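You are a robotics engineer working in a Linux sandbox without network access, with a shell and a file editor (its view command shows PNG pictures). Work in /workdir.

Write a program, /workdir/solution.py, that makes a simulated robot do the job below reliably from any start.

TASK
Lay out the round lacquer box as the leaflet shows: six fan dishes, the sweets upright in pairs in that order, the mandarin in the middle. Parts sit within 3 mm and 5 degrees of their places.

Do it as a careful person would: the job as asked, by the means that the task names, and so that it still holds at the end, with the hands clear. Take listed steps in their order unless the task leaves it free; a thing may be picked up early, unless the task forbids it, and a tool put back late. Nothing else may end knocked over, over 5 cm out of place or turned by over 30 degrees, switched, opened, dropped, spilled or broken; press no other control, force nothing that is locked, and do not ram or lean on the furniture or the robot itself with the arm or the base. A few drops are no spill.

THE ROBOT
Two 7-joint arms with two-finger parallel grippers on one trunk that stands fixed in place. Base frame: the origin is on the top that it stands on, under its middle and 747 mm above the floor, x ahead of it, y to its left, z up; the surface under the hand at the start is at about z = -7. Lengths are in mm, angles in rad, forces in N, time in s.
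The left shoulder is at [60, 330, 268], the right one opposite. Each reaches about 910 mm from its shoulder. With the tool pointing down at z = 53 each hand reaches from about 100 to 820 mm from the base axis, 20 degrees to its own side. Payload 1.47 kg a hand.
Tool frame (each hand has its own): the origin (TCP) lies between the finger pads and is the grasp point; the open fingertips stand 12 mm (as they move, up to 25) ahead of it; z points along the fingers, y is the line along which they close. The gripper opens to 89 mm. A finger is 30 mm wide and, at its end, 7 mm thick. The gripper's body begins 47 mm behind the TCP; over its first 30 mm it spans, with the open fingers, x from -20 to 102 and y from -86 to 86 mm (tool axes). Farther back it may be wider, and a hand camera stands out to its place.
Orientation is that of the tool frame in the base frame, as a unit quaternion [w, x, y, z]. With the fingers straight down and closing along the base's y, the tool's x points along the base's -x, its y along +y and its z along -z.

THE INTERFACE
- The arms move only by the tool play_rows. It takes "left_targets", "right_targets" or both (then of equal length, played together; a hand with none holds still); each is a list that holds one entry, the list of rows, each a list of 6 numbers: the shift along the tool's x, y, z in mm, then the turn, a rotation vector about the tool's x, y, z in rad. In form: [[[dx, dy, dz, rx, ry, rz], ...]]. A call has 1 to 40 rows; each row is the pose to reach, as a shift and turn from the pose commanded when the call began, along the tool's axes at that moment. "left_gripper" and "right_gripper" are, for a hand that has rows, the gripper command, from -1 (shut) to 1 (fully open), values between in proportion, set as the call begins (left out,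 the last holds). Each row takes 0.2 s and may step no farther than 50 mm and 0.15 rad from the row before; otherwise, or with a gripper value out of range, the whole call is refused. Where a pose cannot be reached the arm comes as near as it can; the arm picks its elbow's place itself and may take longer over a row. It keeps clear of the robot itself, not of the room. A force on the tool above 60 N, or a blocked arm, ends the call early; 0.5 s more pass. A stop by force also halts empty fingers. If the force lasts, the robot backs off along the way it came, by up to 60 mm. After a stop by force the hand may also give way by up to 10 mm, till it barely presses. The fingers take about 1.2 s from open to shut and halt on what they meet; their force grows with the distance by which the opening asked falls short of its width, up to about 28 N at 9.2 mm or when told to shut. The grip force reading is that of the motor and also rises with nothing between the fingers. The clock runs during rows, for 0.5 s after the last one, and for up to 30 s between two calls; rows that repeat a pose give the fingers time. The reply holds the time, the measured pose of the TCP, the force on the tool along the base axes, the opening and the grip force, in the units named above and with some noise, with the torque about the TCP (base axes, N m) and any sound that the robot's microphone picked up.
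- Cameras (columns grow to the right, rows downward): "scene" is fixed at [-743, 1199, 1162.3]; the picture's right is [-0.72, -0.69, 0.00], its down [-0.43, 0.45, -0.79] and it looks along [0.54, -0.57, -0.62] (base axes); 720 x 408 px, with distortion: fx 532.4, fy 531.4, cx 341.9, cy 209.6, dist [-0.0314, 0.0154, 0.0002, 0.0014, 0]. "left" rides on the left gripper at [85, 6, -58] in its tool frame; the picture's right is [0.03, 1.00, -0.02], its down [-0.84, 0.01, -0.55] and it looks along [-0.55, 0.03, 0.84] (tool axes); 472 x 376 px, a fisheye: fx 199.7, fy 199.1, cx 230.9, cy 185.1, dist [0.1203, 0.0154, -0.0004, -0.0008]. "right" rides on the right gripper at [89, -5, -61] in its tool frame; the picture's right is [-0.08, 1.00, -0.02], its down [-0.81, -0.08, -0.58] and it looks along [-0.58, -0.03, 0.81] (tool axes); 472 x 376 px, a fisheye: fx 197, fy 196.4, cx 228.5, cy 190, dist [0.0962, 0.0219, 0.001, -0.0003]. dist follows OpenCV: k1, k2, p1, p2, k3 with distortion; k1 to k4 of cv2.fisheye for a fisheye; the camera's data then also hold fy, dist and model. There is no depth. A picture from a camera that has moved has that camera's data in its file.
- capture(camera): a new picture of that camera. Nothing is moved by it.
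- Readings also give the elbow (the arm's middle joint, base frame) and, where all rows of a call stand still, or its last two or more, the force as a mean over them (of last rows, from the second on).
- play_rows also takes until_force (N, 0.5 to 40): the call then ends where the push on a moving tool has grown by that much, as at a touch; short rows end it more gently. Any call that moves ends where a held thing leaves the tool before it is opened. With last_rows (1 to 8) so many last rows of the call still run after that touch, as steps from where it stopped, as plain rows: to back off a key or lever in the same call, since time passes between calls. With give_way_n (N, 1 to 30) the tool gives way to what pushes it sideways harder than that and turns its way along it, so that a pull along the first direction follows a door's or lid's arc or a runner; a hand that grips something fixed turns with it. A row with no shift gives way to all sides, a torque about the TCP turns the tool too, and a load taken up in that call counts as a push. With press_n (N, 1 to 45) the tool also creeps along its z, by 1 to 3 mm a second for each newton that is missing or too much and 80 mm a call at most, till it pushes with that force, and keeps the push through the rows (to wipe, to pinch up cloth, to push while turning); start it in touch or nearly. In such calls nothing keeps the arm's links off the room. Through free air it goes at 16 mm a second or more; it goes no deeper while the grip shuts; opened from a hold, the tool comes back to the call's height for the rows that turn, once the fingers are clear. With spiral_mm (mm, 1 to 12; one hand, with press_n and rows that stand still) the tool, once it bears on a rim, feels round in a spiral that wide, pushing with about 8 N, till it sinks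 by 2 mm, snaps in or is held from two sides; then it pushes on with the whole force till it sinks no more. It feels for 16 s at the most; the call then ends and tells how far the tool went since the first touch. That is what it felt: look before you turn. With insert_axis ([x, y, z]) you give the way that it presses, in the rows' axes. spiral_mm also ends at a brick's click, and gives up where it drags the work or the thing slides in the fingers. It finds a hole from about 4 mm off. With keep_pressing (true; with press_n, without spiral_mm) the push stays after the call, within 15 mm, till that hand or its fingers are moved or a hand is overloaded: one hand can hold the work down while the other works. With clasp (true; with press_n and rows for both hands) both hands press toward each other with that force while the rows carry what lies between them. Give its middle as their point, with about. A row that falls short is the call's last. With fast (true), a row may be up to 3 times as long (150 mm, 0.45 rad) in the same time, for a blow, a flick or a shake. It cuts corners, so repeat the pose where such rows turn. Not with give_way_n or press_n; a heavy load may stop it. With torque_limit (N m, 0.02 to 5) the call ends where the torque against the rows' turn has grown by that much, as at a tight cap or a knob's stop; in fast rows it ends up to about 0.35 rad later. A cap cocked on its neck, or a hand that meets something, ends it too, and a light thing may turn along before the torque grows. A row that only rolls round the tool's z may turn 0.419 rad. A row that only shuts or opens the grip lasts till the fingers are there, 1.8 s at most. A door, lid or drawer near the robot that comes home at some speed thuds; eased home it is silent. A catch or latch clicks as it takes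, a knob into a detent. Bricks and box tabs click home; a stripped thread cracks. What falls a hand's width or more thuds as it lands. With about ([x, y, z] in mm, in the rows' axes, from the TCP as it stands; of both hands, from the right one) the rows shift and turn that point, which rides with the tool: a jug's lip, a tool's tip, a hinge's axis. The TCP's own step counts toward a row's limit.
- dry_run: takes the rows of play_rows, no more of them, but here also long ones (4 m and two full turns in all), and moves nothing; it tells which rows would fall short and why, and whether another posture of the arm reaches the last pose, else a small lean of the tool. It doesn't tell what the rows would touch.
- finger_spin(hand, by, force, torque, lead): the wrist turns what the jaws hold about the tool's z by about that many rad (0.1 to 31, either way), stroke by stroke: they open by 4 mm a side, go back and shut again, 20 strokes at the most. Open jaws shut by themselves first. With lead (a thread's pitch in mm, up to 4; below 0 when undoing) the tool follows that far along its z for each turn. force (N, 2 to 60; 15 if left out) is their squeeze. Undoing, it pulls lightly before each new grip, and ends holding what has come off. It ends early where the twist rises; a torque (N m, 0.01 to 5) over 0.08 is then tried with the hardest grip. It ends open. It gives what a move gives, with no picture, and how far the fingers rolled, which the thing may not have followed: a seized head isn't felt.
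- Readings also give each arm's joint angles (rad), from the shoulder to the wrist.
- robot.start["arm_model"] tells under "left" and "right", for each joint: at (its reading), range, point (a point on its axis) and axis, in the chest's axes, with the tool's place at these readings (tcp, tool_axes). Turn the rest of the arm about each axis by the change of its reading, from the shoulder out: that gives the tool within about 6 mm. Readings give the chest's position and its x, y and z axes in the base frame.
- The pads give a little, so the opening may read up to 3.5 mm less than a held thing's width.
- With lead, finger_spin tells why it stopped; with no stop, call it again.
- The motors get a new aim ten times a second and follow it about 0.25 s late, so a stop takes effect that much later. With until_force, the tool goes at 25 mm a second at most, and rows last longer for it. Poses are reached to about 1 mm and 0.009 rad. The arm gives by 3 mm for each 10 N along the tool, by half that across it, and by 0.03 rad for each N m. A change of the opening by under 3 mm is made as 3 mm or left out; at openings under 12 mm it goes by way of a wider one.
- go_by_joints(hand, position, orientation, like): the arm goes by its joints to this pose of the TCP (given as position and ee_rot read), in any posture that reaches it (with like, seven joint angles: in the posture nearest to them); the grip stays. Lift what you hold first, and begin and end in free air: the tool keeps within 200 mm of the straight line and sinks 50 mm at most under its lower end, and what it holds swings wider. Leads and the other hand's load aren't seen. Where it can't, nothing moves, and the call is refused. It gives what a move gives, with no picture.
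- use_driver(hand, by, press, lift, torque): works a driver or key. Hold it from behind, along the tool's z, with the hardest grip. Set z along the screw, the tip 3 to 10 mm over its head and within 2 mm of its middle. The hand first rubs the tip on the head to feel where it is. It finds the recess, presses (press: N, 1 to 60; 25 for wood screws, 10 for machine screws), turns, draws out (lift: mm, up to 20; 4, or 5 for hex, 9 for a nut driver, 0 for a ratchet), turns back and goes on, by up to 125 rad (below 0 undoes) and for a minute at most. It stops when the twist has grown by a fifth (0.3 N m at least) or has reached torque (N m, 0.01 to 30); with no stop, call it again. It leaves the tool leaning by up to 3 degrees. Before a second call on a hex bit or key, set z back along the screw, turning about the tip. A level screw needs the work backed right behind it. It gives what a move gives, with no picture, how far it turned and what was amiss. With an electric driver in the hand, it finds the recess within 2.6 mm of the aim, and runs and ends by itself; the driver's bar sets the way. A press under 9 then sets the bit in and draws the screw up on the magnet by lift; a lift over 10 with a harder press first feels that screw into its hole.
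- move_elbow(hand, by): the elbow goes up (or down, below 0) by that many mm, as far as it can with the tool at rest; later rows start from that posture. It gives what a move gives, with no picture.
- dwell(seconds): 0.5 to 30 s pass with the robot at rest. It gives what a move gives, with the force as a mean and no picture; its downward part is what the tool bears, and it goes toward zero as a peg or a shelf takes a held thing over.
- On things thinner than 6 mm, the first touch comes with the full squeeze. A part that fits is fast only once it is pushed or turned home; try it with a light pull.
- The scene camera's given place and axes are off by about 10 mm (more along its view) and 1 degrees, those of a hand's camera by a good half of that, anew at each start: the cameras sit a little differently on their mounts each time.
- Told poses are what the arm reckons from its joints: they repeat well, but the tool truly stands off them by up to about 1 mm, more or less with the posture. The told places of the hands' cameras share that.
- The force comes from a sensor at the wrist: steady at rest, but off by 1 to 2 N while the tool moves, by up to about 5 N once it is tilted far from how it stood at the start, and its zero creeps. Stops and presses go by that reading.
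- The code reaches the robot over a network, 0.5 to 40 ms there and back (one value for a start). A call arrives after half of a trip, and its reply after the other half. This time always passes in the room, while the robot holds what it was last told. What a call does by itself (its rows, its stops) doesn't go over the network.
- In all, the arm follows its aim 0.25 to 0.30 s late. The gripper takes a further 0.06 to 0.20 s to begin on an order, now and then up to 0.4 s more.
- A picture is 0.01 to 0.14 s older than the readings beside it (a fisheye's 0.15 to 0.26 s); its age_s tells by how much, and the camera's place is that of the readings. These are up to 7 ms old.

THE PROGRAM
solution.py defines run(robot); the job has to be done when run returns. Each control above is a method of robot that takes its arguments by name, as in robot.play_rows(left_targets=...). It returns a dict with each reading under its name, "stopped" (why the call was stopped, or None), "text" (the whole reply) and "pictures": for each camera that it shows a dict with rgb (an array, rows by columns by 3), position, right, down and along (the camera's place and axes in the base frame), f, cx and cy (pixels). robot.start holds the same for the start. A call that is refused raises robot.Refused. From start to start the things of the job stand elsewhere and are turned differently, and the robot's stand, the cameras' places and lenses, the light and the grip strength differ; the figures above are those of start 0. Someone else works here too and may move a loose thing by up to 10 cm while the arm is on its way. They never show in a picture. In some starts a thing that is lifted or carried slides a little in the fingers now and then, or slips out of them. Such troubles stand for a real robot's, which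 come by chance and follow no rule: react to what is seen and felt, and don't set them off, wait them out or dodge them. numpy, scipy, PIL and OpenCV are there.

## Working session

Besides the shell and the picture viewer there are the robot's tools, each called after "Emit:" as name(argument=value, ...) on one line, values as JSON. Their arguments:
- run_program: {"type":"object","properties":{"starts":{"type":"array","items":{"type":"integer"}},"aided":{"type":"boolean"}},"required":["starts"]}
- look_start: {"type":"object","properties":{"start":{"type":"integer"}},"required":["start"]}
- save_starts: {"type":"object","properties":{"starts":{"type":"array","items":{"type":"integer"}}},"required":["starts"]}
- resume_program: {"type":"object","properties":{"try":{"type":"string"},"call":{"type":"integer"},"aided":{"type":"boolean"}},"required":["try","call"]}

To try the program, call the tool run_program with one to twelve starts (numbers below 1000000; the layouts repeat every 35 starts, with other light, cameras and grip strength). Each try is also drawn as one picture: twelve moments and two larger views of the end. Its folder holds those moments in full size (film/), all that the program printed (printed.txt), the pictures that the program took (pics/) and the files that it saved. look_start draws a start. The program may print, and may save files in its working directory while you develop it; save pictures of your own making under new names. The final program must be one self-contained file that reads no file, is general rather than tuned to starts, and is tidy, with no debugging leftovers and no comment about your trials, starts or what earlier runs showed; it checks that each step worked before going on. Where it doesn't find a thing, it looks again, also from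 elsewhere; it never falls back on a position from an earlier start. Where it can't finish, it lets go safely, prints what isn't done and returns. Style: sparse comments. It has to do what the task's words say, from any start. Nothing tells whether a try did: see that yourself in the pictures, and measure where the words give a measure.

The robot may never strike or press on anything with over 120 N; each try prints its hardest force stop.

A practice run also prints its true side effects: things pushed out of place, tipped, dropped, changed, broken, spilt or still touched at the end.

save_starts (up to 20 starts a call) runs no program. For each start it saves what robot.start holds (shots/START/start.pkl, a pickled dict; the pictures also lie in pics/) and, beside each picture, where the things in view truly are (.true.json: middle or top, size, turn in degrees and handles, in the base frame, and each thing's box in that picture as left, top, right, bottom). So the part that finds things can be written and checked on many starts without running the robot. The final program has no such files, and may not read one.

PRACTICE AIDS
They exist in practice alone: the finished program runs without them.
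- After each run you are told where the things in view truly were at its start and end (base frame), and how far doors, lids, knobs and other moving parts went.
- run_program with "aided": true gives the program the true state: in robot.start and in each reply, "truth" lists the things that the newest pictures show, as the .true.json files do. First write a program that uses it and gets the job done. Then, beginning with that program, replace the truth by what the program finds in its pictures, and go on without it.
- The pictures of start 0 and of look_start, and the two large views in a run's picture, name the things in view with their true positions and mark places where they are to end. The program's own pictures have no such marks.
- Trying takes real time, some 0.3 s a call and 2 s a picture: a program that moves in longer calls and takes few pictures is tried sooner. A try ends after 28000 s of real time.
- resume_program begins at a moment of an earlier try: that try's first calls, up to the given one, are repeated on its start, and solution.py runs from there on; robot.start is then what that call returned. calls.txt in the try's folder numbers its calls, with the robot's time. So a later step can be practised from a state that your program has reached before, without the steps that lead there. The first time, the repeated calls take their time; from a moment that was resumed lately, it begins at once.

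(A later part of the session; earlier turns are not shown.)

```bash
cd /workdir && ls && wc src/*.py && cat mk && cat src/a_shapes.py src/b_view.py
```

```text
data
dev
mk
nt
pics
runs
shots
solution.py
src
start0
tmp
  257  1352  9862 src/a_shapes.py
   88   420  4165 src/b_view.py
  166  1035  8365 src/c_fit.py
  230  1493 12114 src/d_find.py
  177  1001  8766 src/e_hand.py
  125   735  5993 src/f_scene.py
  321  2278 18368 src/g_plan.py
  451  2241 21887 src/h_job.py
 1815 10555 89520 total
#!/bin/bash
cd /workdir; if [ "$1" = final ]; then cat src/*.py > solution.py; else cat src/*.py dev/rec.py $1 > solution.py; fi; python -c "import solution" && wc -l solution.py
"""Lay out the lacquer box: six fan dishes, the sweets in pairs, the mandarin in the middle.

Lengths are in mm. Heights count from the table top, which each hand finds by touch.
A pose is (x, y, z, roll, tilt): roll is the tool's yaw against the line from the arm's base,
tilt leans the tool about the line on which the fingers close, camera side up.
"""
import re
from contextlib import suppress
from dataclasses import dataclass, replace
from functools import cached_property
from itertools import product

import cv2
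import numpy as np
from scipy import ndimage, optimize
from scipy.spatial.transform import Rotation

# Sizes for a box of radius 120; they are all scaled by the box as measured.
BOX_RADIUS, BOX_FLOOR, BOX_HEIGHT, DIVIDER_HEIGHT = 120.0, 8.0, 19.0, 16.0
RING_INSIDE, RING_BEAD, RIM_BEAD, BEAD_HEIGHT = 44.4, 47.7, 117.8, 19.7
DISH_INNER, DISH_OUTER, DISH_SIDE, DISH_WALL = 52.8, 111.5, 2.6, 3.8
DISH_MIDDLE, DISH_HEIGHT, DISH_FLOOR = 82.15, 22.3, 4.0
TRAY_FLOOR, TRAY_HEIGHT = 4.2, 13.0

# A finger is a flat plate with a rib on its back that begins a little above the tip.
PLATE_HALF, PLATE_THICK, RIB_HALF, RIB_THICK, RIB_START = 15.0, 7.2, 7.5, 13.8, 8.2

# From the leaflet: one pair to a dish, anticlockwise from the dish on the right.
SWEETS = ("sesame ball", "green tea ball", "cocoa cookie", "rose coconut ball", "almond cookie", "taro swirl puff")
PAIR_RADIUS, PAIR_ANGLE = 85.0, np.radians(13)
PLACES = {"dish": [(cell,) for cell in range(6)],
          **{kind: [(cell, -1), (cell, 1)] for cell, kind in enumerate(SWEETS)},
          "mandarin": [()]}

# Against white: log(red / green), log(blue / green), log(green), and how far each may stray.
COLOURS = {
    "sesame ball": ((0.20, -0.72, -0.25), (0.08, 0.22, 0.35)),
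    "green tea ball": ((-0.25, -0.58, -0.27), (0.08, 0.22, 0.35)),
    "cocoa cookie": ((0.55, -0.68, -1.25), (0.11, 0.35, 0.40)),
    "rose coconut ball": ((0.41, 0.16, -0.39), (0.10, 0.11, 0.35)),
    "almond cookie": ((0.05, -0.15, -0.03), (0.04, 0.06, 0.30)),
    "taro swirl puff": ((0.27, 0.56, -0.71), (0.09, 0.13, 0.35)),
    "mandarin": ((0.50, -1.25, -0.15), (0.13, 0.45, 0.40)),
}

SIXTH = np.pi / 3
UP = np.array([0.0, 0.0, 1.0])


class Trouble(Exception):
    """A step did not work out."""


def unit(angle):
    angle = np.asarray(angle, float)
    return np.stack([np.cos(angle), np.sin(angle), np.zeros_like(angle)], -1)


def turned(points, angle):
    x, y, z = np.moveaxis(np.asarray(points, float), -1, 0)
    c, s = np.cos(angle), np.sin(angle)
    return np.stack(np.broadcast_arrays(c * x - s * y, s * x + c * y, z), -1)


def bearing(offset):
    return np.arctan2(offset[..., 1], offset[..., 0])


def span(offset):
    return np.hypot(offset[..., 0], offset[..., 1])


def wrapped(angle, period=2 * np.pi):
    return (angle + period / 2) % period - period / 2


def excess(value):
    return np.maximum(value, 0)


def normalised(vectors):
    return vectors / (np.linalg.norm(vectors, axis=-1, keepdims=True) + 1e-12)


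def lattice(*axes):
    return np.stack(np.meshgrid(*axes, indexing="ij"), -1).astype(float)


CIRCLE = unit(np.linspace(0, 2 * np.pi, 72, endpoint=False))


@dataclass(frozen=True)
class Round:
    """Looks like a cylinder about the height `waist`, its edges rounded by `fillet`.

    It is `width` wide to fingers that reach down to `grip_height`.
    """
    radius: float
    height: float
    waist: float
    fillet: float
    width: float
    grip_height: float
    squeeze: float


BALL = Round(16.0, 27.3, 11.3, 16.0, 30.0, 10.5, 2.0)
COOKIE = Round(15.3, 16.4, 8.2, 2.5, 32.0, 8.6, 2.0)
MANDARIN = Round(26.5, 47.0, 23.5, 23.5, 53.0, 17.0, 4.0)
BALL_AT_RIM = 25.2


def dish_distance(points):
    """Signed level distance from a dish's outer faces, for unscaled points in its own frame."""
    x, y = points[..., 0] + DISH_MIDDLE, np.abs(points[..., 1])
    radius = np.hypot(x, y)
    side = y * np.cos(SIXTH / 2) - x * np.sin(SIXTH / 2) + DISH_SIDE
    return np.maximum(np.maximum(radius - DISH_OUTER, DISH_INNER - radius), side)


def dish_rim():
    """Points along the middle of the top of a dish's walls, with their outward normals."""
    half = DISH_WALL / 2
    points, normals = [], []
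    for radius, sign, count in ((DISH_OUTER - half, 1, 31), (DISH_INNER + half, -1, 14)):
        end = SIXTH / 2 - (DISH_SIDE + half + 3) / radius
        out = unit(np.linspace(-end, end, count))
        points.append(radius * out)
        normals.append(sign * out)
    for sign in (1, -1):
        out = unit(sign * (SIXTH / 2 + np.pi / 2))
        along = np.linspace(DISH_INNER + 5, DISH_OUTER - 5, 19)[:, None]
        points.append(along * unit(sign * SIXTH / 2) - (DISH_SIDE + half) * out)
        normals.append(np.tile(out, (19, 1)))
    return np.concatenate(points) + [-DISH_MIDDLE, 0, DISH_HEIGHT], np.concatenate(normals)


RIM_POINTS, RIM_NORMALS = dish_rim()


@dataclass(eq=False)
class Thing:
    """A part of the set. `at` is the middle of its foot; a dish's `yaw` points at its long wall."""
    kind: str
    at: np.ndarray
    scale: float
    yaw: float = 0.0
    place: tuple = None
    belief: float = 1.0
    corrections: int = 0

    @property
    def extent(self):
        return 65.0 if self.kind == "dish" else self.shape.radius * self.scale

    @property
    def shape(self):
        return MANDARIN if self.kind == "mandarin" else COOKIE if "cookie" in self.kind else BALL

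    def distance(self, points):
        local = turned(points - self.at, -self.yaw) / self.scale
        z = local[..., 2]
        if self.kind == "dish":
            level = dish_distance(local)
            cavity = np.minimum(-level - DISH_WALL, z - DISH_FLOOR)
            gap = np.maximum(np.maximum(level, z - DISH_HEIGHT), cavity)
        else:
            shape = self.shape
            gap = np.hypot(excess(span(local) - shape.radius + shape.fillet),
                           excess(z - shape.height + shape.fillet)) - shape.fillet
        return self.scale * np.maximum(gap, -z)


@dataclass(eq=False)
class Box:
    """`at` is the middle of its foot; `yaw` points at the place of the first dish."""
    at: np.ndarray
    yaw: float
    scale: float
    extent = 130.0

    def place(self, key):
        """The part that belongs at a place: (cell,) is a dish, (cell, side) a sweet, () the mandarin."""
        if not key:
            return Thing("mandarin", self.at + self.scale * BOX_FLOOR * UP, self.scale, 0.0, key)
        yaw = self.yaw + key[0] * SIXTH
        if len(key) == 1:
            at = DISH_MIDDLE * unit(yaw) + BOX_FLOOR * UP
            return Thing("dish", self.at + self.scale * at, self.scale, yaw, key)
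        yaw += key[1] * PAIR_ANGLE
        at = PAIR_RADIUS * unit(yaw) + (BOX_FLOOR + DISH_FLOOR) * UP
        return Thing(SWEETS[key[0]], self.at + self.scale * at, self.scale, yaw, key)

    def distance(self, points):
        local = (points - self.at) / self.scale
        walls = np.minimum(np.abs(span(local) - RING_BEAD), np.abs(span(local) - RIM_BEAD + 1)) - 3.3
        return self.scale * np.maximum(walls, local[..., 2] - BOX_HEIGHT)


@dataclass(eq=False)
class Tray:
    at: np.ndarray
    yaw: float
    scale: float
    half_size: np.ndarray
    extent = 200.0

    def level_gap(self, points):
        return (np.abs(turned(points - self.at, -self.yaw)[..., :2]) - self.half_size).max(-1)

    def distance(self, points):
        return np.maximum(np.abs(self.level_gap(points) + 3.5) - 3.5, points[..., 2] - TRAY_HEIGHT * self.scale)


def nearest_gap(bodies, points, cap=30.0):
    gap = np.full(points.shape[:-1], cap)
    for body in bodies:
        near = span(points - body.at) < cap + body.extent
        gap[near] = np.minimum(gap[near], body.distance(points[near]))
    return gap


def stand_gap(points, side=0):
    """Distance from the arms' columns and foot plates, the mast, and the shoulder of the arm not on `side`."""
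    x, y, z = np.moveaxis(points, -1, 0)
    column = np.hypot(x - 60, np.abs(y) - 330) - 62 - (y * side < 0) * np.clip(z - 130, 0, 48)
    plate = np.maximum(np.maximum(np.abs(x - 55) - 87, np.abs(np.abs(y) - 330) - 65), z - 10)
    return np.minimum(np.minimum(column, plate), np.hypot(x, y) - 52)


def tip_ahead(opening):
    """How far the fingertips stand ahead of the TCP; the fingers swing on 55 mm links."""
    return np.sqrt(55.0 ** 2 - (opening / 2 - 8.95) ** 2) - 30.0


def gripper_parts(opening):
    """The gripper as convex clouds of points in the tool frame: both fingers, their links, the body."""
    tip, half = tip_ahead(opening), opening / 2
    ends, faces = [-PLATE_HALF, PLATE_HALF], [half, half + PLATE_THICK]
    finger = [lattice(np.linspace(*ends, 17), faces, [tip]),
              lattice(ends, np.linspace(*faces, 4), tip - np.array([0, 2, 4, 6, 8, 11, 15, 20, 28, 40])),
              lattice(np.linspace(-RIB_HALF, RIB_HALF, 5), half + np.linspace(9, RIB_THICK, 3), [tip - RIB_START]),
              lattice([-RIB_HALF, 0, RIB_HALF], [half + RIB_THICK], tip - np.array([14, 20, 30, 40]))]
    link = [lattice([-17, 17], [half - 2, half + 22], [tip - 40]), lattice([-17, 17], [15, 62], [-65, -80])]
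    body = [lattice([-20, 22], np.linspace(-55, 55, 7), [-47, -77])]
    finger, link, body = (np.concatenate([grid.reshape(-1, 3) for grid in part]) for part in (finger, link, body))
    return [finger, finger * [1, -1, 1], link, link * [1, -1, 1], body]


def hand_bulk(opening):
    """Points on all of the hand but its fingers, with the camera and the wrist."""
    knuckles = lattice([-20, 20], np.array([-1, 1]) * (62 + 0.27 * opening), [-47, -77])
    camera = lattice([45, 68, 102], [-25, 0, 25], [-47, -75])
    wrist = 52 * CIRCLE[::6] + np.array([-95, -150, -210, -270])[:, None, None] * UP
    return np.concatenate([part.reshape(-1, 3) for part in gripper_parts(opening)[2:] + [knuckles, camera, wrist]])


def camera_place(picture):
    u, _, v = np.linalg.svd(np.array([picture["right"], picture["down"], picture["along"]], float).T)
    return np.array(picture["position"], float), u @ v


def chroma_of(rgb):
    """log(red / green), log(blue / green) and log(green) at each pixel."""
    level = np.log(cv2.GaussianBlur(rgb, (0, 0), 0.8) + 10)
    return np.dstack([level[..., 0] - level[..., 1], level[..., 2] - level[..., 1], level[..., 1]])


class View:
    """A picture from a hand's fisheye camera, with the camera's place corrected for its mount."""

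    def __init__(self, picture, hand):
        self.hand, self.opening = hand, hand.opening
        self.rgb = picture["rgb"].astype(np.float32)
        self.focal = np.array([picture["f"], picture["fy"]])
        self.centre = np.array([picture["cx"], picture["cy"]])
        self.lens = np.r_[np.asarray(picture["dist"], float)[::-1], 1]
        self.told = camera_place(picture)
        self.correct(hand.mount_error)

    def correct(self, error):
        position, axes = self.told[0] - self.hand.table * UP, self.told[1]
        self.tool_axes = axes @ self.hand.mount[1].T
        self.tool = position - self.tool_axes @ self.hand.mount[0]
        self.position = position + axes @ error[:3]
        self.axes = axes @ Rotation.from_rotvec(error[3:]).as_matrix()
        self.__dict__.pop("unhidden", None)

    def pixels(self, points):
        local = (points - self.position) @ self.axes
        across = span(local) + 1e-9
        angle = np.minimum(np.arctan2(across, local[..., 2]), 1.7)
        stretch = angle * np.polyval(self.lens, angle ** 2) / across
        return local[..., :2] * stretch[..., None] * self.focal + self.centre

    def sample(self, image, points):
        pixels = self.pixels(points).astype(np.float32)
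        flat = np.resize(pixels, (pixels.size // 2048 + 1, 1024, 2))
        values = cv2.remap(image, flat, None, cv2.INTER_LINEAR).reshape(-1, *image.shape[2:])
        return values[:pixels.size // 2].reshape(pixels.shape[:-1] + image.shape[2:])

    def sees(self, points, past=()):
        """Whether points are in the picture, hidden neither by the gripper nor by the bodies `past`."""
        between_fingers = (np.abs((points - self.tool) @ self.tool_axes) < [60, self.opening / 2 - 0.5, 60]).all(-1)
        seen = (self.sample(self.unhidden, points) > 0.99) | between_fingers & (self.opening > 15)
        if past:
            sight = points[:, None] + np.arange(3.0, 90, 3)[:, None] * normalised(self.position - points)[:, None]
            seen &= nearest_gap(past, sight, cap=2.0).min(1) > 0.8
        return seen

    def steepness(self, points):
        """Cosine of the angle between the vertical and the line of sight."""
        return normalised(self.position - points)[..., 2]

    def worth(self, at):
        """How good the view is of a small thing at this place."""
        return self.sees(at + 20 * CIRCLE[::6]).mean() * (self.steepness(at) / np.linalg.norm(self.position - at) * 300) ** 2

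    @cached_property
    def unhidden(self):
        hidden = np.ones(self.rgb.shape[:2], np.uint8)
        cv2.circle(hidden, np.round(self.centre).astype(int), 228, 0, -1)
        for part in gripper_parts(self.opening):
            pixels = self.pixels(self.tool + part @ self.tool_axes.T)
            cv2.fillConvexPoly(hidden, cv2.convexHull(np.round(pixels).astype(np.int32)), 1)
        return 1 - cv2.dilate(hidden, np.ones((5, 5), np.uint8), borderValue=1).astype(np.float32)

    @cached_property
    def chroma(self):
        return chroma_of(self.rgb)

    @cached_property
    def plain_chroma(self):
        """The chroma without light specks, such as seeds and sprinkles."""
        return chroma_of(cv2.morphologyEx(self.rgb, cv2.MORPH_OPEN, cv2.getStructuringElement(cv2.MORPH_ELLIPSE, (5, 5))))

    def colour(self, points):
        """The chroma at points, against that of the table's wood, which takes out the camera's cast."""
        return self.sample(self.chroma, points) - np.r_[self.hand.wood, 0].astype(np.float32)


def best_views(views, at, count=2):
    return sorted(views, key=lambda view: -view.worth(at))[:count]
```

```bash
cd /workdir && cat src/c_fit.py src/d_find.py
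```

```text
STEP = 0.25
GOLD, BROWN, CREAM = np.array([[0.0, 1.0, -0.6], [-0.3, 1.0, -1.0], [0.8, 0.7, -0.9]])
DIVIDER_RADII = np.linspace(58, 106, 10)


def profiles(view, image, points, normals, length):
    """The image along each normal."""
    steps = np.arange(-round(length / STEP), round(length / STEP) + 1) * STEP
    line = points[:, None] + steps[:, None] * normals[:, None]
    return ndimage.gaussian_filter1d(view.sample(image, line), 1.5, axis=1)


def peaks(response):
    index = response[:, 1:-1].argmax(1) + 1
    before, top, after = (response[np.arange(len(response)), index + k] for k in (-1, 0, 1))
    shift = np.clip((before - after) / (2 * np.minimum(before + after - 2 * top, -1e-6)), -1, 1)
    return (index + shift - response.shape[1] // 2) * STEP, np.where(top >= np.maximum(before, after), top, 0)


def line_tracer(tints, flank=3.0):
    """Finds where a thin line crosses each normal that is stronger in its tint than both its sides."""
    def trace(view, points, normals, reach):
        colours = profiles(view, view.rgb, points, normals, reach + flank)
        level, k = (colours * np.reshape(tints, (-1, 1, 3))).sum(2), round(flank / STEP)
        left, middle, right = level[:, :-2 * k], level[:, k:-k], level[:, 2 * k:]
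        shift, strength = peaks(middle - (left + right) / 4 - np.maximum(left, right) / 2)
        return shift, True, strength > 3
    return trace


def trace_edge(view, points, normals, reach, flank=2.5):
    """Finds where round a closed outline a thing's own colour has given way to that of its background."""
    colours = profiles(view, view.plain_chroma, points, normals, reach + flank)
    seen = view.sees(points + np.linspace(-1, 1, 5)[:, None, None] * (reach + flank) * normals).all(0)
    k, weights = round(flank / STEP), seen[:, None, None] + 1e-6
    colours, weights = (ndimage.gaussian_filter1d(a, 2, axis=0, mode="wrap") for a in (colours * weights, weights))
    colours = colours / weights * [1, 1, 0.2]
    colours -= colours[:, -k:].mean(1, keepdims=True)
    change = colours[:, :k].mean(1, keepdims=True)
    own = (colours * change).sum(2) / ((change ** 2).sum(2) + 1e-9)
    return np.clip((own - 0.35) / 0.3, -0.5, 0.5).sum(1) * STEP, seen, np.linalg.norm(change[:, 0], axis=1) > 0.03


def fit_outline(views, outline, trace, start, spread, reaches, past=()):
    """Fit `outline(values, view)` to what `trace` finds across it, in ever narrower bands.

    Returns the values and the share of the points in view that agree with them.
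    """
    values, spread = np.array(start, float), np.array(spread, float)
    for reach in reaches:
        marks, in_view = [], 0
        for view in views:
            points, normals, tangents = outline(values, view)
            shift, seen, found = trace(view, points, normals, reach)
            seen = seen & view.sees(points, past)
            planes = normalised(np.cross(points + shift[:, None] * normals - view.position, tangents))
            marks.append((seen & found, planes[seen & found] @ view.axes))
            in_view += seen.sum()

        def misses(trial):
            parts = []
            for view, (used, planes) in zip(views, marks):
                rays = normalised(outline(trial, view)[0][used] - view.position) @ view.axes
                parts.append(view.focal[0] * (rays * planes).sum(1))
            return np.concatenate(parts + [0.5 * (trial - start) / spread])

        result = optimize.least_squares(misses, values, loss="cauchy", f_scale=0.25 * reach, x_scale=spread,
                                        ftol=1e-5, max_nfev=25)
        values = result.x
    pixel = np.mean([np.linalg.norm(outline(values, view)[0].mean(0) - view.position) / view.focal[0] for view in views])
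    agree = np.abs(result.fun[:-len(values)]) < max(1.0, 0.8 / pixel)
    return values, agree.sum() / max(in_view, len(points) / 4)


def box_lines(box, dishes=()):
    """The beads, dividers and dish rims of the box, unscaled in its own frame: points, normals, tints."""
    lines = [(radius * CIRCLE + BEAD_HEIGHT * UP, CIRCLE, GOLD) for radius in (RING_BEAD, RIM_BEAD)]
    filled = [dish.place[0] for dish in dishes]
    for cell in range(6):
        if cell not in filled and (cell + 1) % 6 not in filled:
            out = np.tile(unit((cell + 0.5) * SIXTH), (len(DIVIDER_RADII), 1))
            lines.append((DIVIDER_RADII[:, None] * out + (BOX_FLOOR + DIVIDER_HEIGHT) / 2 * UP, np.cross(UP, out), BROWN))
    for dish in dishes:
        at, yaw = turned(dish.at - box.at, -box.yaw) / box.scale, dish.yaw - box.yaw
        lines.append((at + turned(RIM_POINTS[::2], yaw), turned(RIM_NORMALS[::2], yaw), CREAM))
    return [np.concatenate([np.broadcast_to(line[k], line[0].shape) for line in lines]) for k in range(3)]


def posed_lines(points, normals, at, yaw, scale):
    normals = turned(normals, yaw)
    return at + scale * turned(points, yaw), normals, np.cross(UP, normals)


def box_yaw(views, box, dishes=()):
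    """The turn, within a sixth, at which the box's lines stand out most."""
    points, normals, tints = box_lines(box, dishes)
    yaws, votes = box.yaw + np.radians(np.arange(-30, 30, 1.5)), []
    for yaw in yaws:
        line, across, _ = posed_lines(points, normals, box.at, yaw, box.scale)
        votes.append(0)
        for view in views:
            left, middle, right = ((view.sample(view.rgb, line + k * across) * tints).sum(1) for k in (-4, 0, 4))
            votes[-1] += (np.clip(middle - np.maximum(left, right), 0, 15) * view.sees(line)).sum()
    return yaws[np.argmax(votes)]


def fit_mount(views, error, box, height_spread, reaches):
    """Fit the error of the camera's mount together with the empty box, seen with the wrist rolled."""
    points, normals, tints = box_lines(box)

    def outline(values, view):
        view.correct(values[:6])
        return posed_lines(points, normals, values[6:9], *values[9:])

    start = np.r_[error, box.at, box.yaw, box.scale]
    spread = np.r_[[6.0] * 3, [0.01] * 3, 10, 10, height_spread, 0.1, 0.05]
    values, share = fit_outline(views, outline, line_tracer(tints), start, spread, reaches)
    for view in views:
        view.correct(values[:6])
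    return values[:6], Box(values[6:9], *values[9:]), share


def fit_box(views, box, dishes, past, reaches=(3, 2)):
    points, normals, tints = box_lines(box, dishes)

    def outline(values, view):
        return posed_lines(points, normals, values[:3], values[3], box.scale)

    values, share = fit_outline(views, outline, line_tracer(tints), np.r_[box.at, box.yaw], [3, 3, 0.3, 0.02], reaches, past)
    return Box(values[:3], values[3], box.scale), share


def fit_dish(views, dish, past=(), reaches=(6, 3.5, 2.5), height_spread=0.02):
    """The dish as fitted to the bright top of its walls."""
    def outline(values, view):
        return posed_lines(RIM_POINTS, RIM_NORMALS, values[:3], values[3], dish.scale)

    start, spread = np.r_[dish.at, dish.yaw], [8, 8, height_spread, 0.15]
    values, share = fit_outline(views, outline, line_tracer(CREAM), start, spread, reaches, past)
    return replace(dish, at=values[:3], yaw=values[3]), share


def silhouette(thing, view):
    """The outline of a round thing as a view sees it, relative to the thing's foot."""
    shape = thing.shape
    towards = view.position - thing.at - thing.scale * shape.waist * UP
    lean = thing.scale * shape.radius / np.linalg.norm(towards)
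    across = normalised(np.cross(towards, view.axes[:, 1]))
    ring = CIRCLE[:, :2] @ [across, normalised(np.cross(towards, across))]
    normals = np.sqrt(1 - lean ** 2) * ring + lean * normalised(towards)
    points = shape.fillet * normals + (shape.radius - shape.fillet) * normalised(normals * [1, 1, 0])
    points[:, 2] += shape.waist + (shape.height - shape.waist - shape.fillet) * np.sign(normals[:, 2])
    return thing.scale * points, normals, np.cross(towards, normals)


def fit_round(views, thing, past=(), reaches=(5, 3, 2.5), spread=(8, 8, 0.02)):
    shapes = {view: silhouette(thing, view) for view in views}

    def outline(values, view):
        points, normals, tangents = shapes[view]
        return values[:3] + points + values[3] * normals, normals, tangents

    values, share = fit_outline(views, outline, trace_edge, np.r_[thing.at, 0], np.r_[spread, 0.3], reaches, past)
    return replace(thing, at=values[:3]), share


CELL = 4.0
TABLE_LOW, TABLE_HIGH = np.array([-100.0, -1100.0]), np.array([800.0, 900.0])


def level_grid(height, low=TABLE_LOW, high=TABLE_HIGH, step=CELL):
    return lattice(np.arange(low[0], high[0], step), np.arange(low[1], high[1], step), [height])[:, :, 0]


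def on_map(table_map, points):
    cells = np.moveaxis((points[..., :2] - TABLE_LOW) / CELL, -1, 0)
    return ndimage.map_coordinates(table_map, cells.reshape(2, -1), order=1).reshape(cells.shape[1:])


def blur(image, sigma):
    return cv2.GaussianBlur(image.astype(np.float32), (0, 0), sigma)


def patch(reach):
    steps = np.arange(-reach, reach + 1)
    return lattice(steps, steps, [0])[:, :, 0]


def mean_over(image, weights):
    return cv2.filter2D(image.astype(np.float32), -1, (weights / weights.sum()).astype(np.float32))


def summits(score, apart, least):
    """The cells at which a score peaks, best first."""
    tops = cv2.dilate(score, (span(patch(apart)) <= apart).astype(np.uint8))
    return sorted(map(tuple, np.argwhere((score == tops) & (score > least))), key=lambda cell: -score[cell])


def find_box(views, scale=1.0):
    """Where the table shows a red rim with a red middle, or None."""
    grid = level_grid(0.7 * BOX_HEIGHT)
    red = weight = 0
    for view in views:
        trust = view.sees(grid) * view.steepness(grid) ** 6
        red, weight = red + trust * (view.sample(view.chroma, grid)[..., 0] > 0.7), weight + trust
    red, radius = red / (weight + 0.003), span(patch(40)) * CELL / scale
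    score = mean_over(red, radius < 42) + mean_over(red, abs(radius - 113) < 5) - 2 * mean_over(red, abs(radius - 135) < 9)
    cells = summits(score, 30, 0.6)
    return grid[cells[0]] * [1, 1, 0] if cells else None


def wood_chroma(views, box):
    around = box.at + np.array([140, 160, 180, 200])[:, None, None] * box.scale * CIRCLE
    seen = np.concatenate([view.sample(view.chroma, around)[view.sees(around)] for view in views])[:, :2]
    stray = span(seen - np.median(seen, 0))
    return np.median(seen[stray <= np.median(stray)], 0)


def unlike_wood(difference):
    """Wood in the shade is darker and more yellow, which counts for little."""
    paler, pinker, lighter = np.moveaxis(turned(difference, -2.05), -1, 0)
    return np.hypot(np.maximum(paler, -paler / 3), pinker) + 0.2 * excess(lighter - 0.1) + excess(-0.6 - lighter)


def against_wood(view, grid):
    """The picture laid flat: its colour less that of the wood nearby, and how far to trust it."""
    trust = view.sees(grid) * excess(view.steepness(grid)) ** 6
    colour = view.colour(grid)
    coarse = blur(colour, 1)[::2, ::2]
    wood = coarse * [0, 0, 1]
    for _ in range(10):
        bare = ndimage.binary_erosion((trust[::2, ::2] > 0.002) & (unlike_wood(coarse - wood) < 0.065))[..., None]
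        wood = blur(coarse * bare, 10) / (blur(bare, 10)[..., None] + [0.002, 0.002, 1e-5])
        wood = (blur(coarse * bare, 3) + 0.03 * wood) / (blur(bare, 3)[..., None] + 0.03)
    return colour - cv2.resize(wood, colour.shape[1::-1]), trust


def wood_seen(views, grid):
    """Where each view shows wood, and where they do on the whole."""
    differences, trusts = zip(*(against_wood(view, grid) for view in views))
    woods = unlike_wood(np.array(differences)) < 0.11
    return woods, ((woods * trusts).sum(0) + 6e-5) / (sum(trusts) + 1e-4)


def largest_patch(mask):
    patches, _ = ndimage.label(ndimage.binary_opening(mask, span(patch(2)) <= 2))
    return patches == np.bincount(patches[patches > 0], minlength=2).argmax()


def find_tray(views, box):
    """The largest patch near the box that has wood along four square sides, or None."""
    grid = level_grid(TRAY_HEIGHT * box.scale)
    wood = wood_seen(views, grid)[1]
    wood[(span(grid - box.at) < BOX_RADIUS * box.scale + 4) | (stand_gap(grid * [1, 1, 0]) < 6)] = 0.6
    depth = CELL * ndimage.distance_transform_edt(~largest_patch(wood > 0.5))
    steps, best = np.arange(40.0, 230), (1.6, None)
    for cell in summits(blur(depth, 5) * (depth < 135) * (span(grid - box.at) < 550), 25, 55):
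        for yaw in np.radians(np.arange(-45, 45, 0.75)):
            lines = turned(lattice(steps, np.arange(-72, 73, 6), [0])[:, :, 0], yaw + np.pi / 2 * np.arange(4)[:, None, None])
            shares = on_map(wood, grid[cell] + lines).mean(2)
            edges = shares[:, 6:] - np.maximum.accumulate(shares, 1)[:, :-6]
            if edges.max(1).sum() > best[0] and edges.max(1).min() > 0.15:
                ahead, behind = steps[edges.argmax(1) + 3].reshape(2, 2)
                at = grid[cell] * [1, 1, 0] + turned(np.r_[ahead - behind, 0] / 2, yaw)
                best = edges.max(1).sum(), Tray(at, yaw, box.scale, (ahead + behind) / 2)
    return best[1]


def height_limit(ground):
    """How high things can be that hide the table: wide ones are boards that lean back, the others are small."""
    row = np.arange(len(ground))[:, None]
    front, back = np.maximum.accumulate(ground * row), np.logical_or.accumulate(ground[::-1])[::-1]
    hidden = ~ground & (front > 0)
    board = ndimage.binary_dilation(ndimage.binary_opening(hidden, np.ones((1, 50))), iterations=12, mask=hidden)
    radius = CELL * ndimage.maximum_filter(ndimage.distance_transform_edt(hidden & back), 13)
    return np.where(board, 12 + 1.9 * CELL * (row - front), np.clip(4.5 * radius - 10, 0, 115) * hidden)


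class Room:
    """Distances from whatever else stands about. Space is free where a view sees table or set through it."""
    STEP, TOP = 8.0, 296.0

    def __init__(self, views, covered):
        table = level_grid(0)
        (woods, wood), covered = wood_seen(views, table), covered(table, 12)
        ground = largest_patch((wood > 0.5) | covered)
        grid = level_grid(0, step=self.STEP)[:, :, None] + np.arange(0, self.TOP, self.STEP)[:, None] * UP
        taken = grid[..., 2] < on_map(height_limit(ground), grid)
        for view, wood in zip(views, woods):
            bare = (wood & ground | covered) & view.sees(table)
            behind = view.position + (grid - view.position) * view.position[2] / (view.position[2] - grid[..., 2:])
            taken &= on_map(bare.astype(np.float32), behind) < 0.8
        self.field = self.STEP * (ndimage.distance_transform_edt(~taken) - ndimage.distance_transform_edt(taken))

    def gap(self, points):
        cells = (points - np.r_[TABLE_LOW, 0]).reshape(-1, 3).T / self.STEP
        gap = ndimage.map_coordinates(self.field, cells, order=1, mode="nearest").reshape(points.shape[:-1])
        return np.maximum(gap, points[..., 2] - self.TOP)


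def find_dishes(views, scale, covered, wanted):
    """Fan-shaped white patches with wood or known things all round them, where `wanted` holds; best first."""
    grid = level_grid(0.6 * DISH_HEIGHT * scale)
    colours, trusts = map(np.array, zip(*(against_wood(view, grid) for view in views)))
    whites = np.clip((colours[..., 1] - colours[..., 0]) / 0.16, 0, 1) * (colours[..., 0] < 0.1)
    maps = np.array([np.where(colours[..., 2] > -0.45, whites, 0.2), np.clip(unlike_wood(colours) / 0.1 - 0.3, 0, 1)])
    white, other = ((maps * trusts ** 1.5).sum(1) + 1e-4) / ((trusts ** 1.5).sum(0) + 3e-4) * ~covered(grid)
    yaws, scores = np.radians(np.arange(0, 360, 6)), []
    for yaw in yaws:
        distance = dish_distance(turned(patch(24) * CELL / scale, -yaw))
        scores.append(mean_over(white, np.clip(-distance - 1, 0, 4)) - mean_over(other, np.clip(distance, 0, 4) * excess(26 - distance)))
    scores, dishes = np.dstack(scores), []
    for cell in summits(scores.max(2) * wanted(grid), 12, 0.4)[:8]:
        near = tuple(slice(max(index - 5, 0), index + 6) for index in cell)
        by_yaw, fits = scores[near].max((0, 1)), []
        for k in np.flatnonzero((by_yaw == ndimage.maximum_filter(by_yaw, 7, mode="wrap")) & (by_yaw > by_yaw.max() - 0.1)):
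            guess = Thing("dish", grid[near].reshape(-1, 3)[scores[near][..., k].argmax()] * [1, 1, 0], scale, yaws[k])
            dish, share = fit_dish(best_views(views, guess.at), guess, reaches=(9, 6, 4, 3))
            fits.append(replace(dish if share > 0.3 else guess, belief=by_yaw[k] + 0.3 * share))
        dishes.append(max(fits, key=lambda dish: dish.belief))
    return sorted(dishes, key=lambda dish: -dish.belief)


def round_spots(views, shape, scale, low, high, wanted):
    """Places at which something of this shape's size stands out all round, best first."""
    grid = level_grid(scale * (shape.waist + 2), low, high, scale * shape.radius / 6)
    total = weight = 0
    for view in views:
        flat = blur(view.colour(grid) * [1, 1, 0.5], 1)
        sides = []
        for out in CIRCLE[::6, :2]:
            inner, outer = (np.roll(flat, np.round(k * out).astype(int), (0, 1)) for k in (3.6, 8))
            sides.append(np.linalg.norm(inner - outer, axis=-1))
        trust = ndimage.minimum_filter(view.sees(grid), 11) * view.steepness(grid) ** 6
        total, weight = total + trust * np.sort(sides, 0)[1:5].mean(0), weight + trust
    score = blur(total / (weight + 0.01), 1) * wanted(grid).astype(np.float32)
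    return [grid[cell] * [1, 1, 0] for cell in summits(score, 9, 0.035)[:40]]


def colours_of(views, thing):
    """The colour of a round thing and that of its background."""
    own, behind, weights = [], [], []
    for view in views:
        points, normals, _ = silhouette(thing, view)
        middle = thing.at + points.mean(0)
        inside = middle + np.array([0.2, 0.45, 0.65])[:, None, None] * (points - points.mean(0))
        inside, around = inside[view.sees(inside)], thing.at + points + 7 * normals
        around = view.colour(around[view.sees(around)]) if view.sees(around).sum() > 5 else None
        if len(inside) > 40 and around is not None:
            own.append(view.colour(inside).mean(0))
            behind.append(np.median(around[around[:, 2] >= np.median(around[:, 2])], 0))
            weights.append(view.worth(middle) + 1e-6)
    if not weights:
        return np.full((2, 3), 9.0)
    return np.average([own, behind], 1, weights)


def colour_misfit(views, thing, white):
    """How far, in tolerances, a thing's colour is from that of its kind."""
    (own, behind), (mean, stray) = colours_of(views, thing), COLOURS[thing.kind]
    if span(behind[:2] - white) > 0.1:
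        behind = np.r_[white, behind[2] + 0.15 if span(behind) < 0.3 else own[2] - mean[2]]
    return np.linalg.norm((own - behind - mean) / stray)


def contrast(views, thing):
    """The step in colour across a round thing's outline."""
    steps = [np.zeros((1, 3))]
    for view in views:
        points, normals, _ = silhouette(thing, view)
        inner, outer = thing.at + points - 2 * normals, thing.at + points + 2 * normals
        steps.append((view.colour(inner) - view.colour(outer))[view.sees(outer)])
    return np.linalg.norm(np.median(np.concatenate(steps), 0) * [1, 1, 0.4])


def find_rounds(views, kinds, scale, around, reach, floor, wanted):
    """For each spot that may be one of these kinds: the thing of each kind as it fits there."""
    shapes = {Thing(kind, around, scale).shape: kind for kind in kinds}
    found = []
    for spot in round_spots(views, next(iter(shapes)), scale, around[:2] - reach, around[:2] + reach, wanted):
        fits = {shape: fit_round(best_views(views, spot), Thing(kind, spot + floor(spot) * UP, scale))
                for shape, kind in shapes.items()}
        if max(share for _, share in fits.values()) > 0.68:
            fits = [fits[Thing(kind, spot, scale).shape] for kind in kinds]
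            found.append([replace(thing, kind=kind, belief=share) for kind, (thing, share) in zip(kinds, fits)])
    return found


def name_rounds(views, found, white):
    """Share the kinds out among the spots, by colour and outline."""
    if not found:
        return []
    costs = np.array([[colour_misfit(best_views(views, thing.at), thing, white) + 4 * (1 - thing.belief)
                       for thing in fits] for fits in found])
    pairs = zip(*optimize.linear_sum_assignment(np.minimum(costs, 5)))
    return [found[spot][kind] for spot, kind in pairs if costs[spot, kind] < 5]
```

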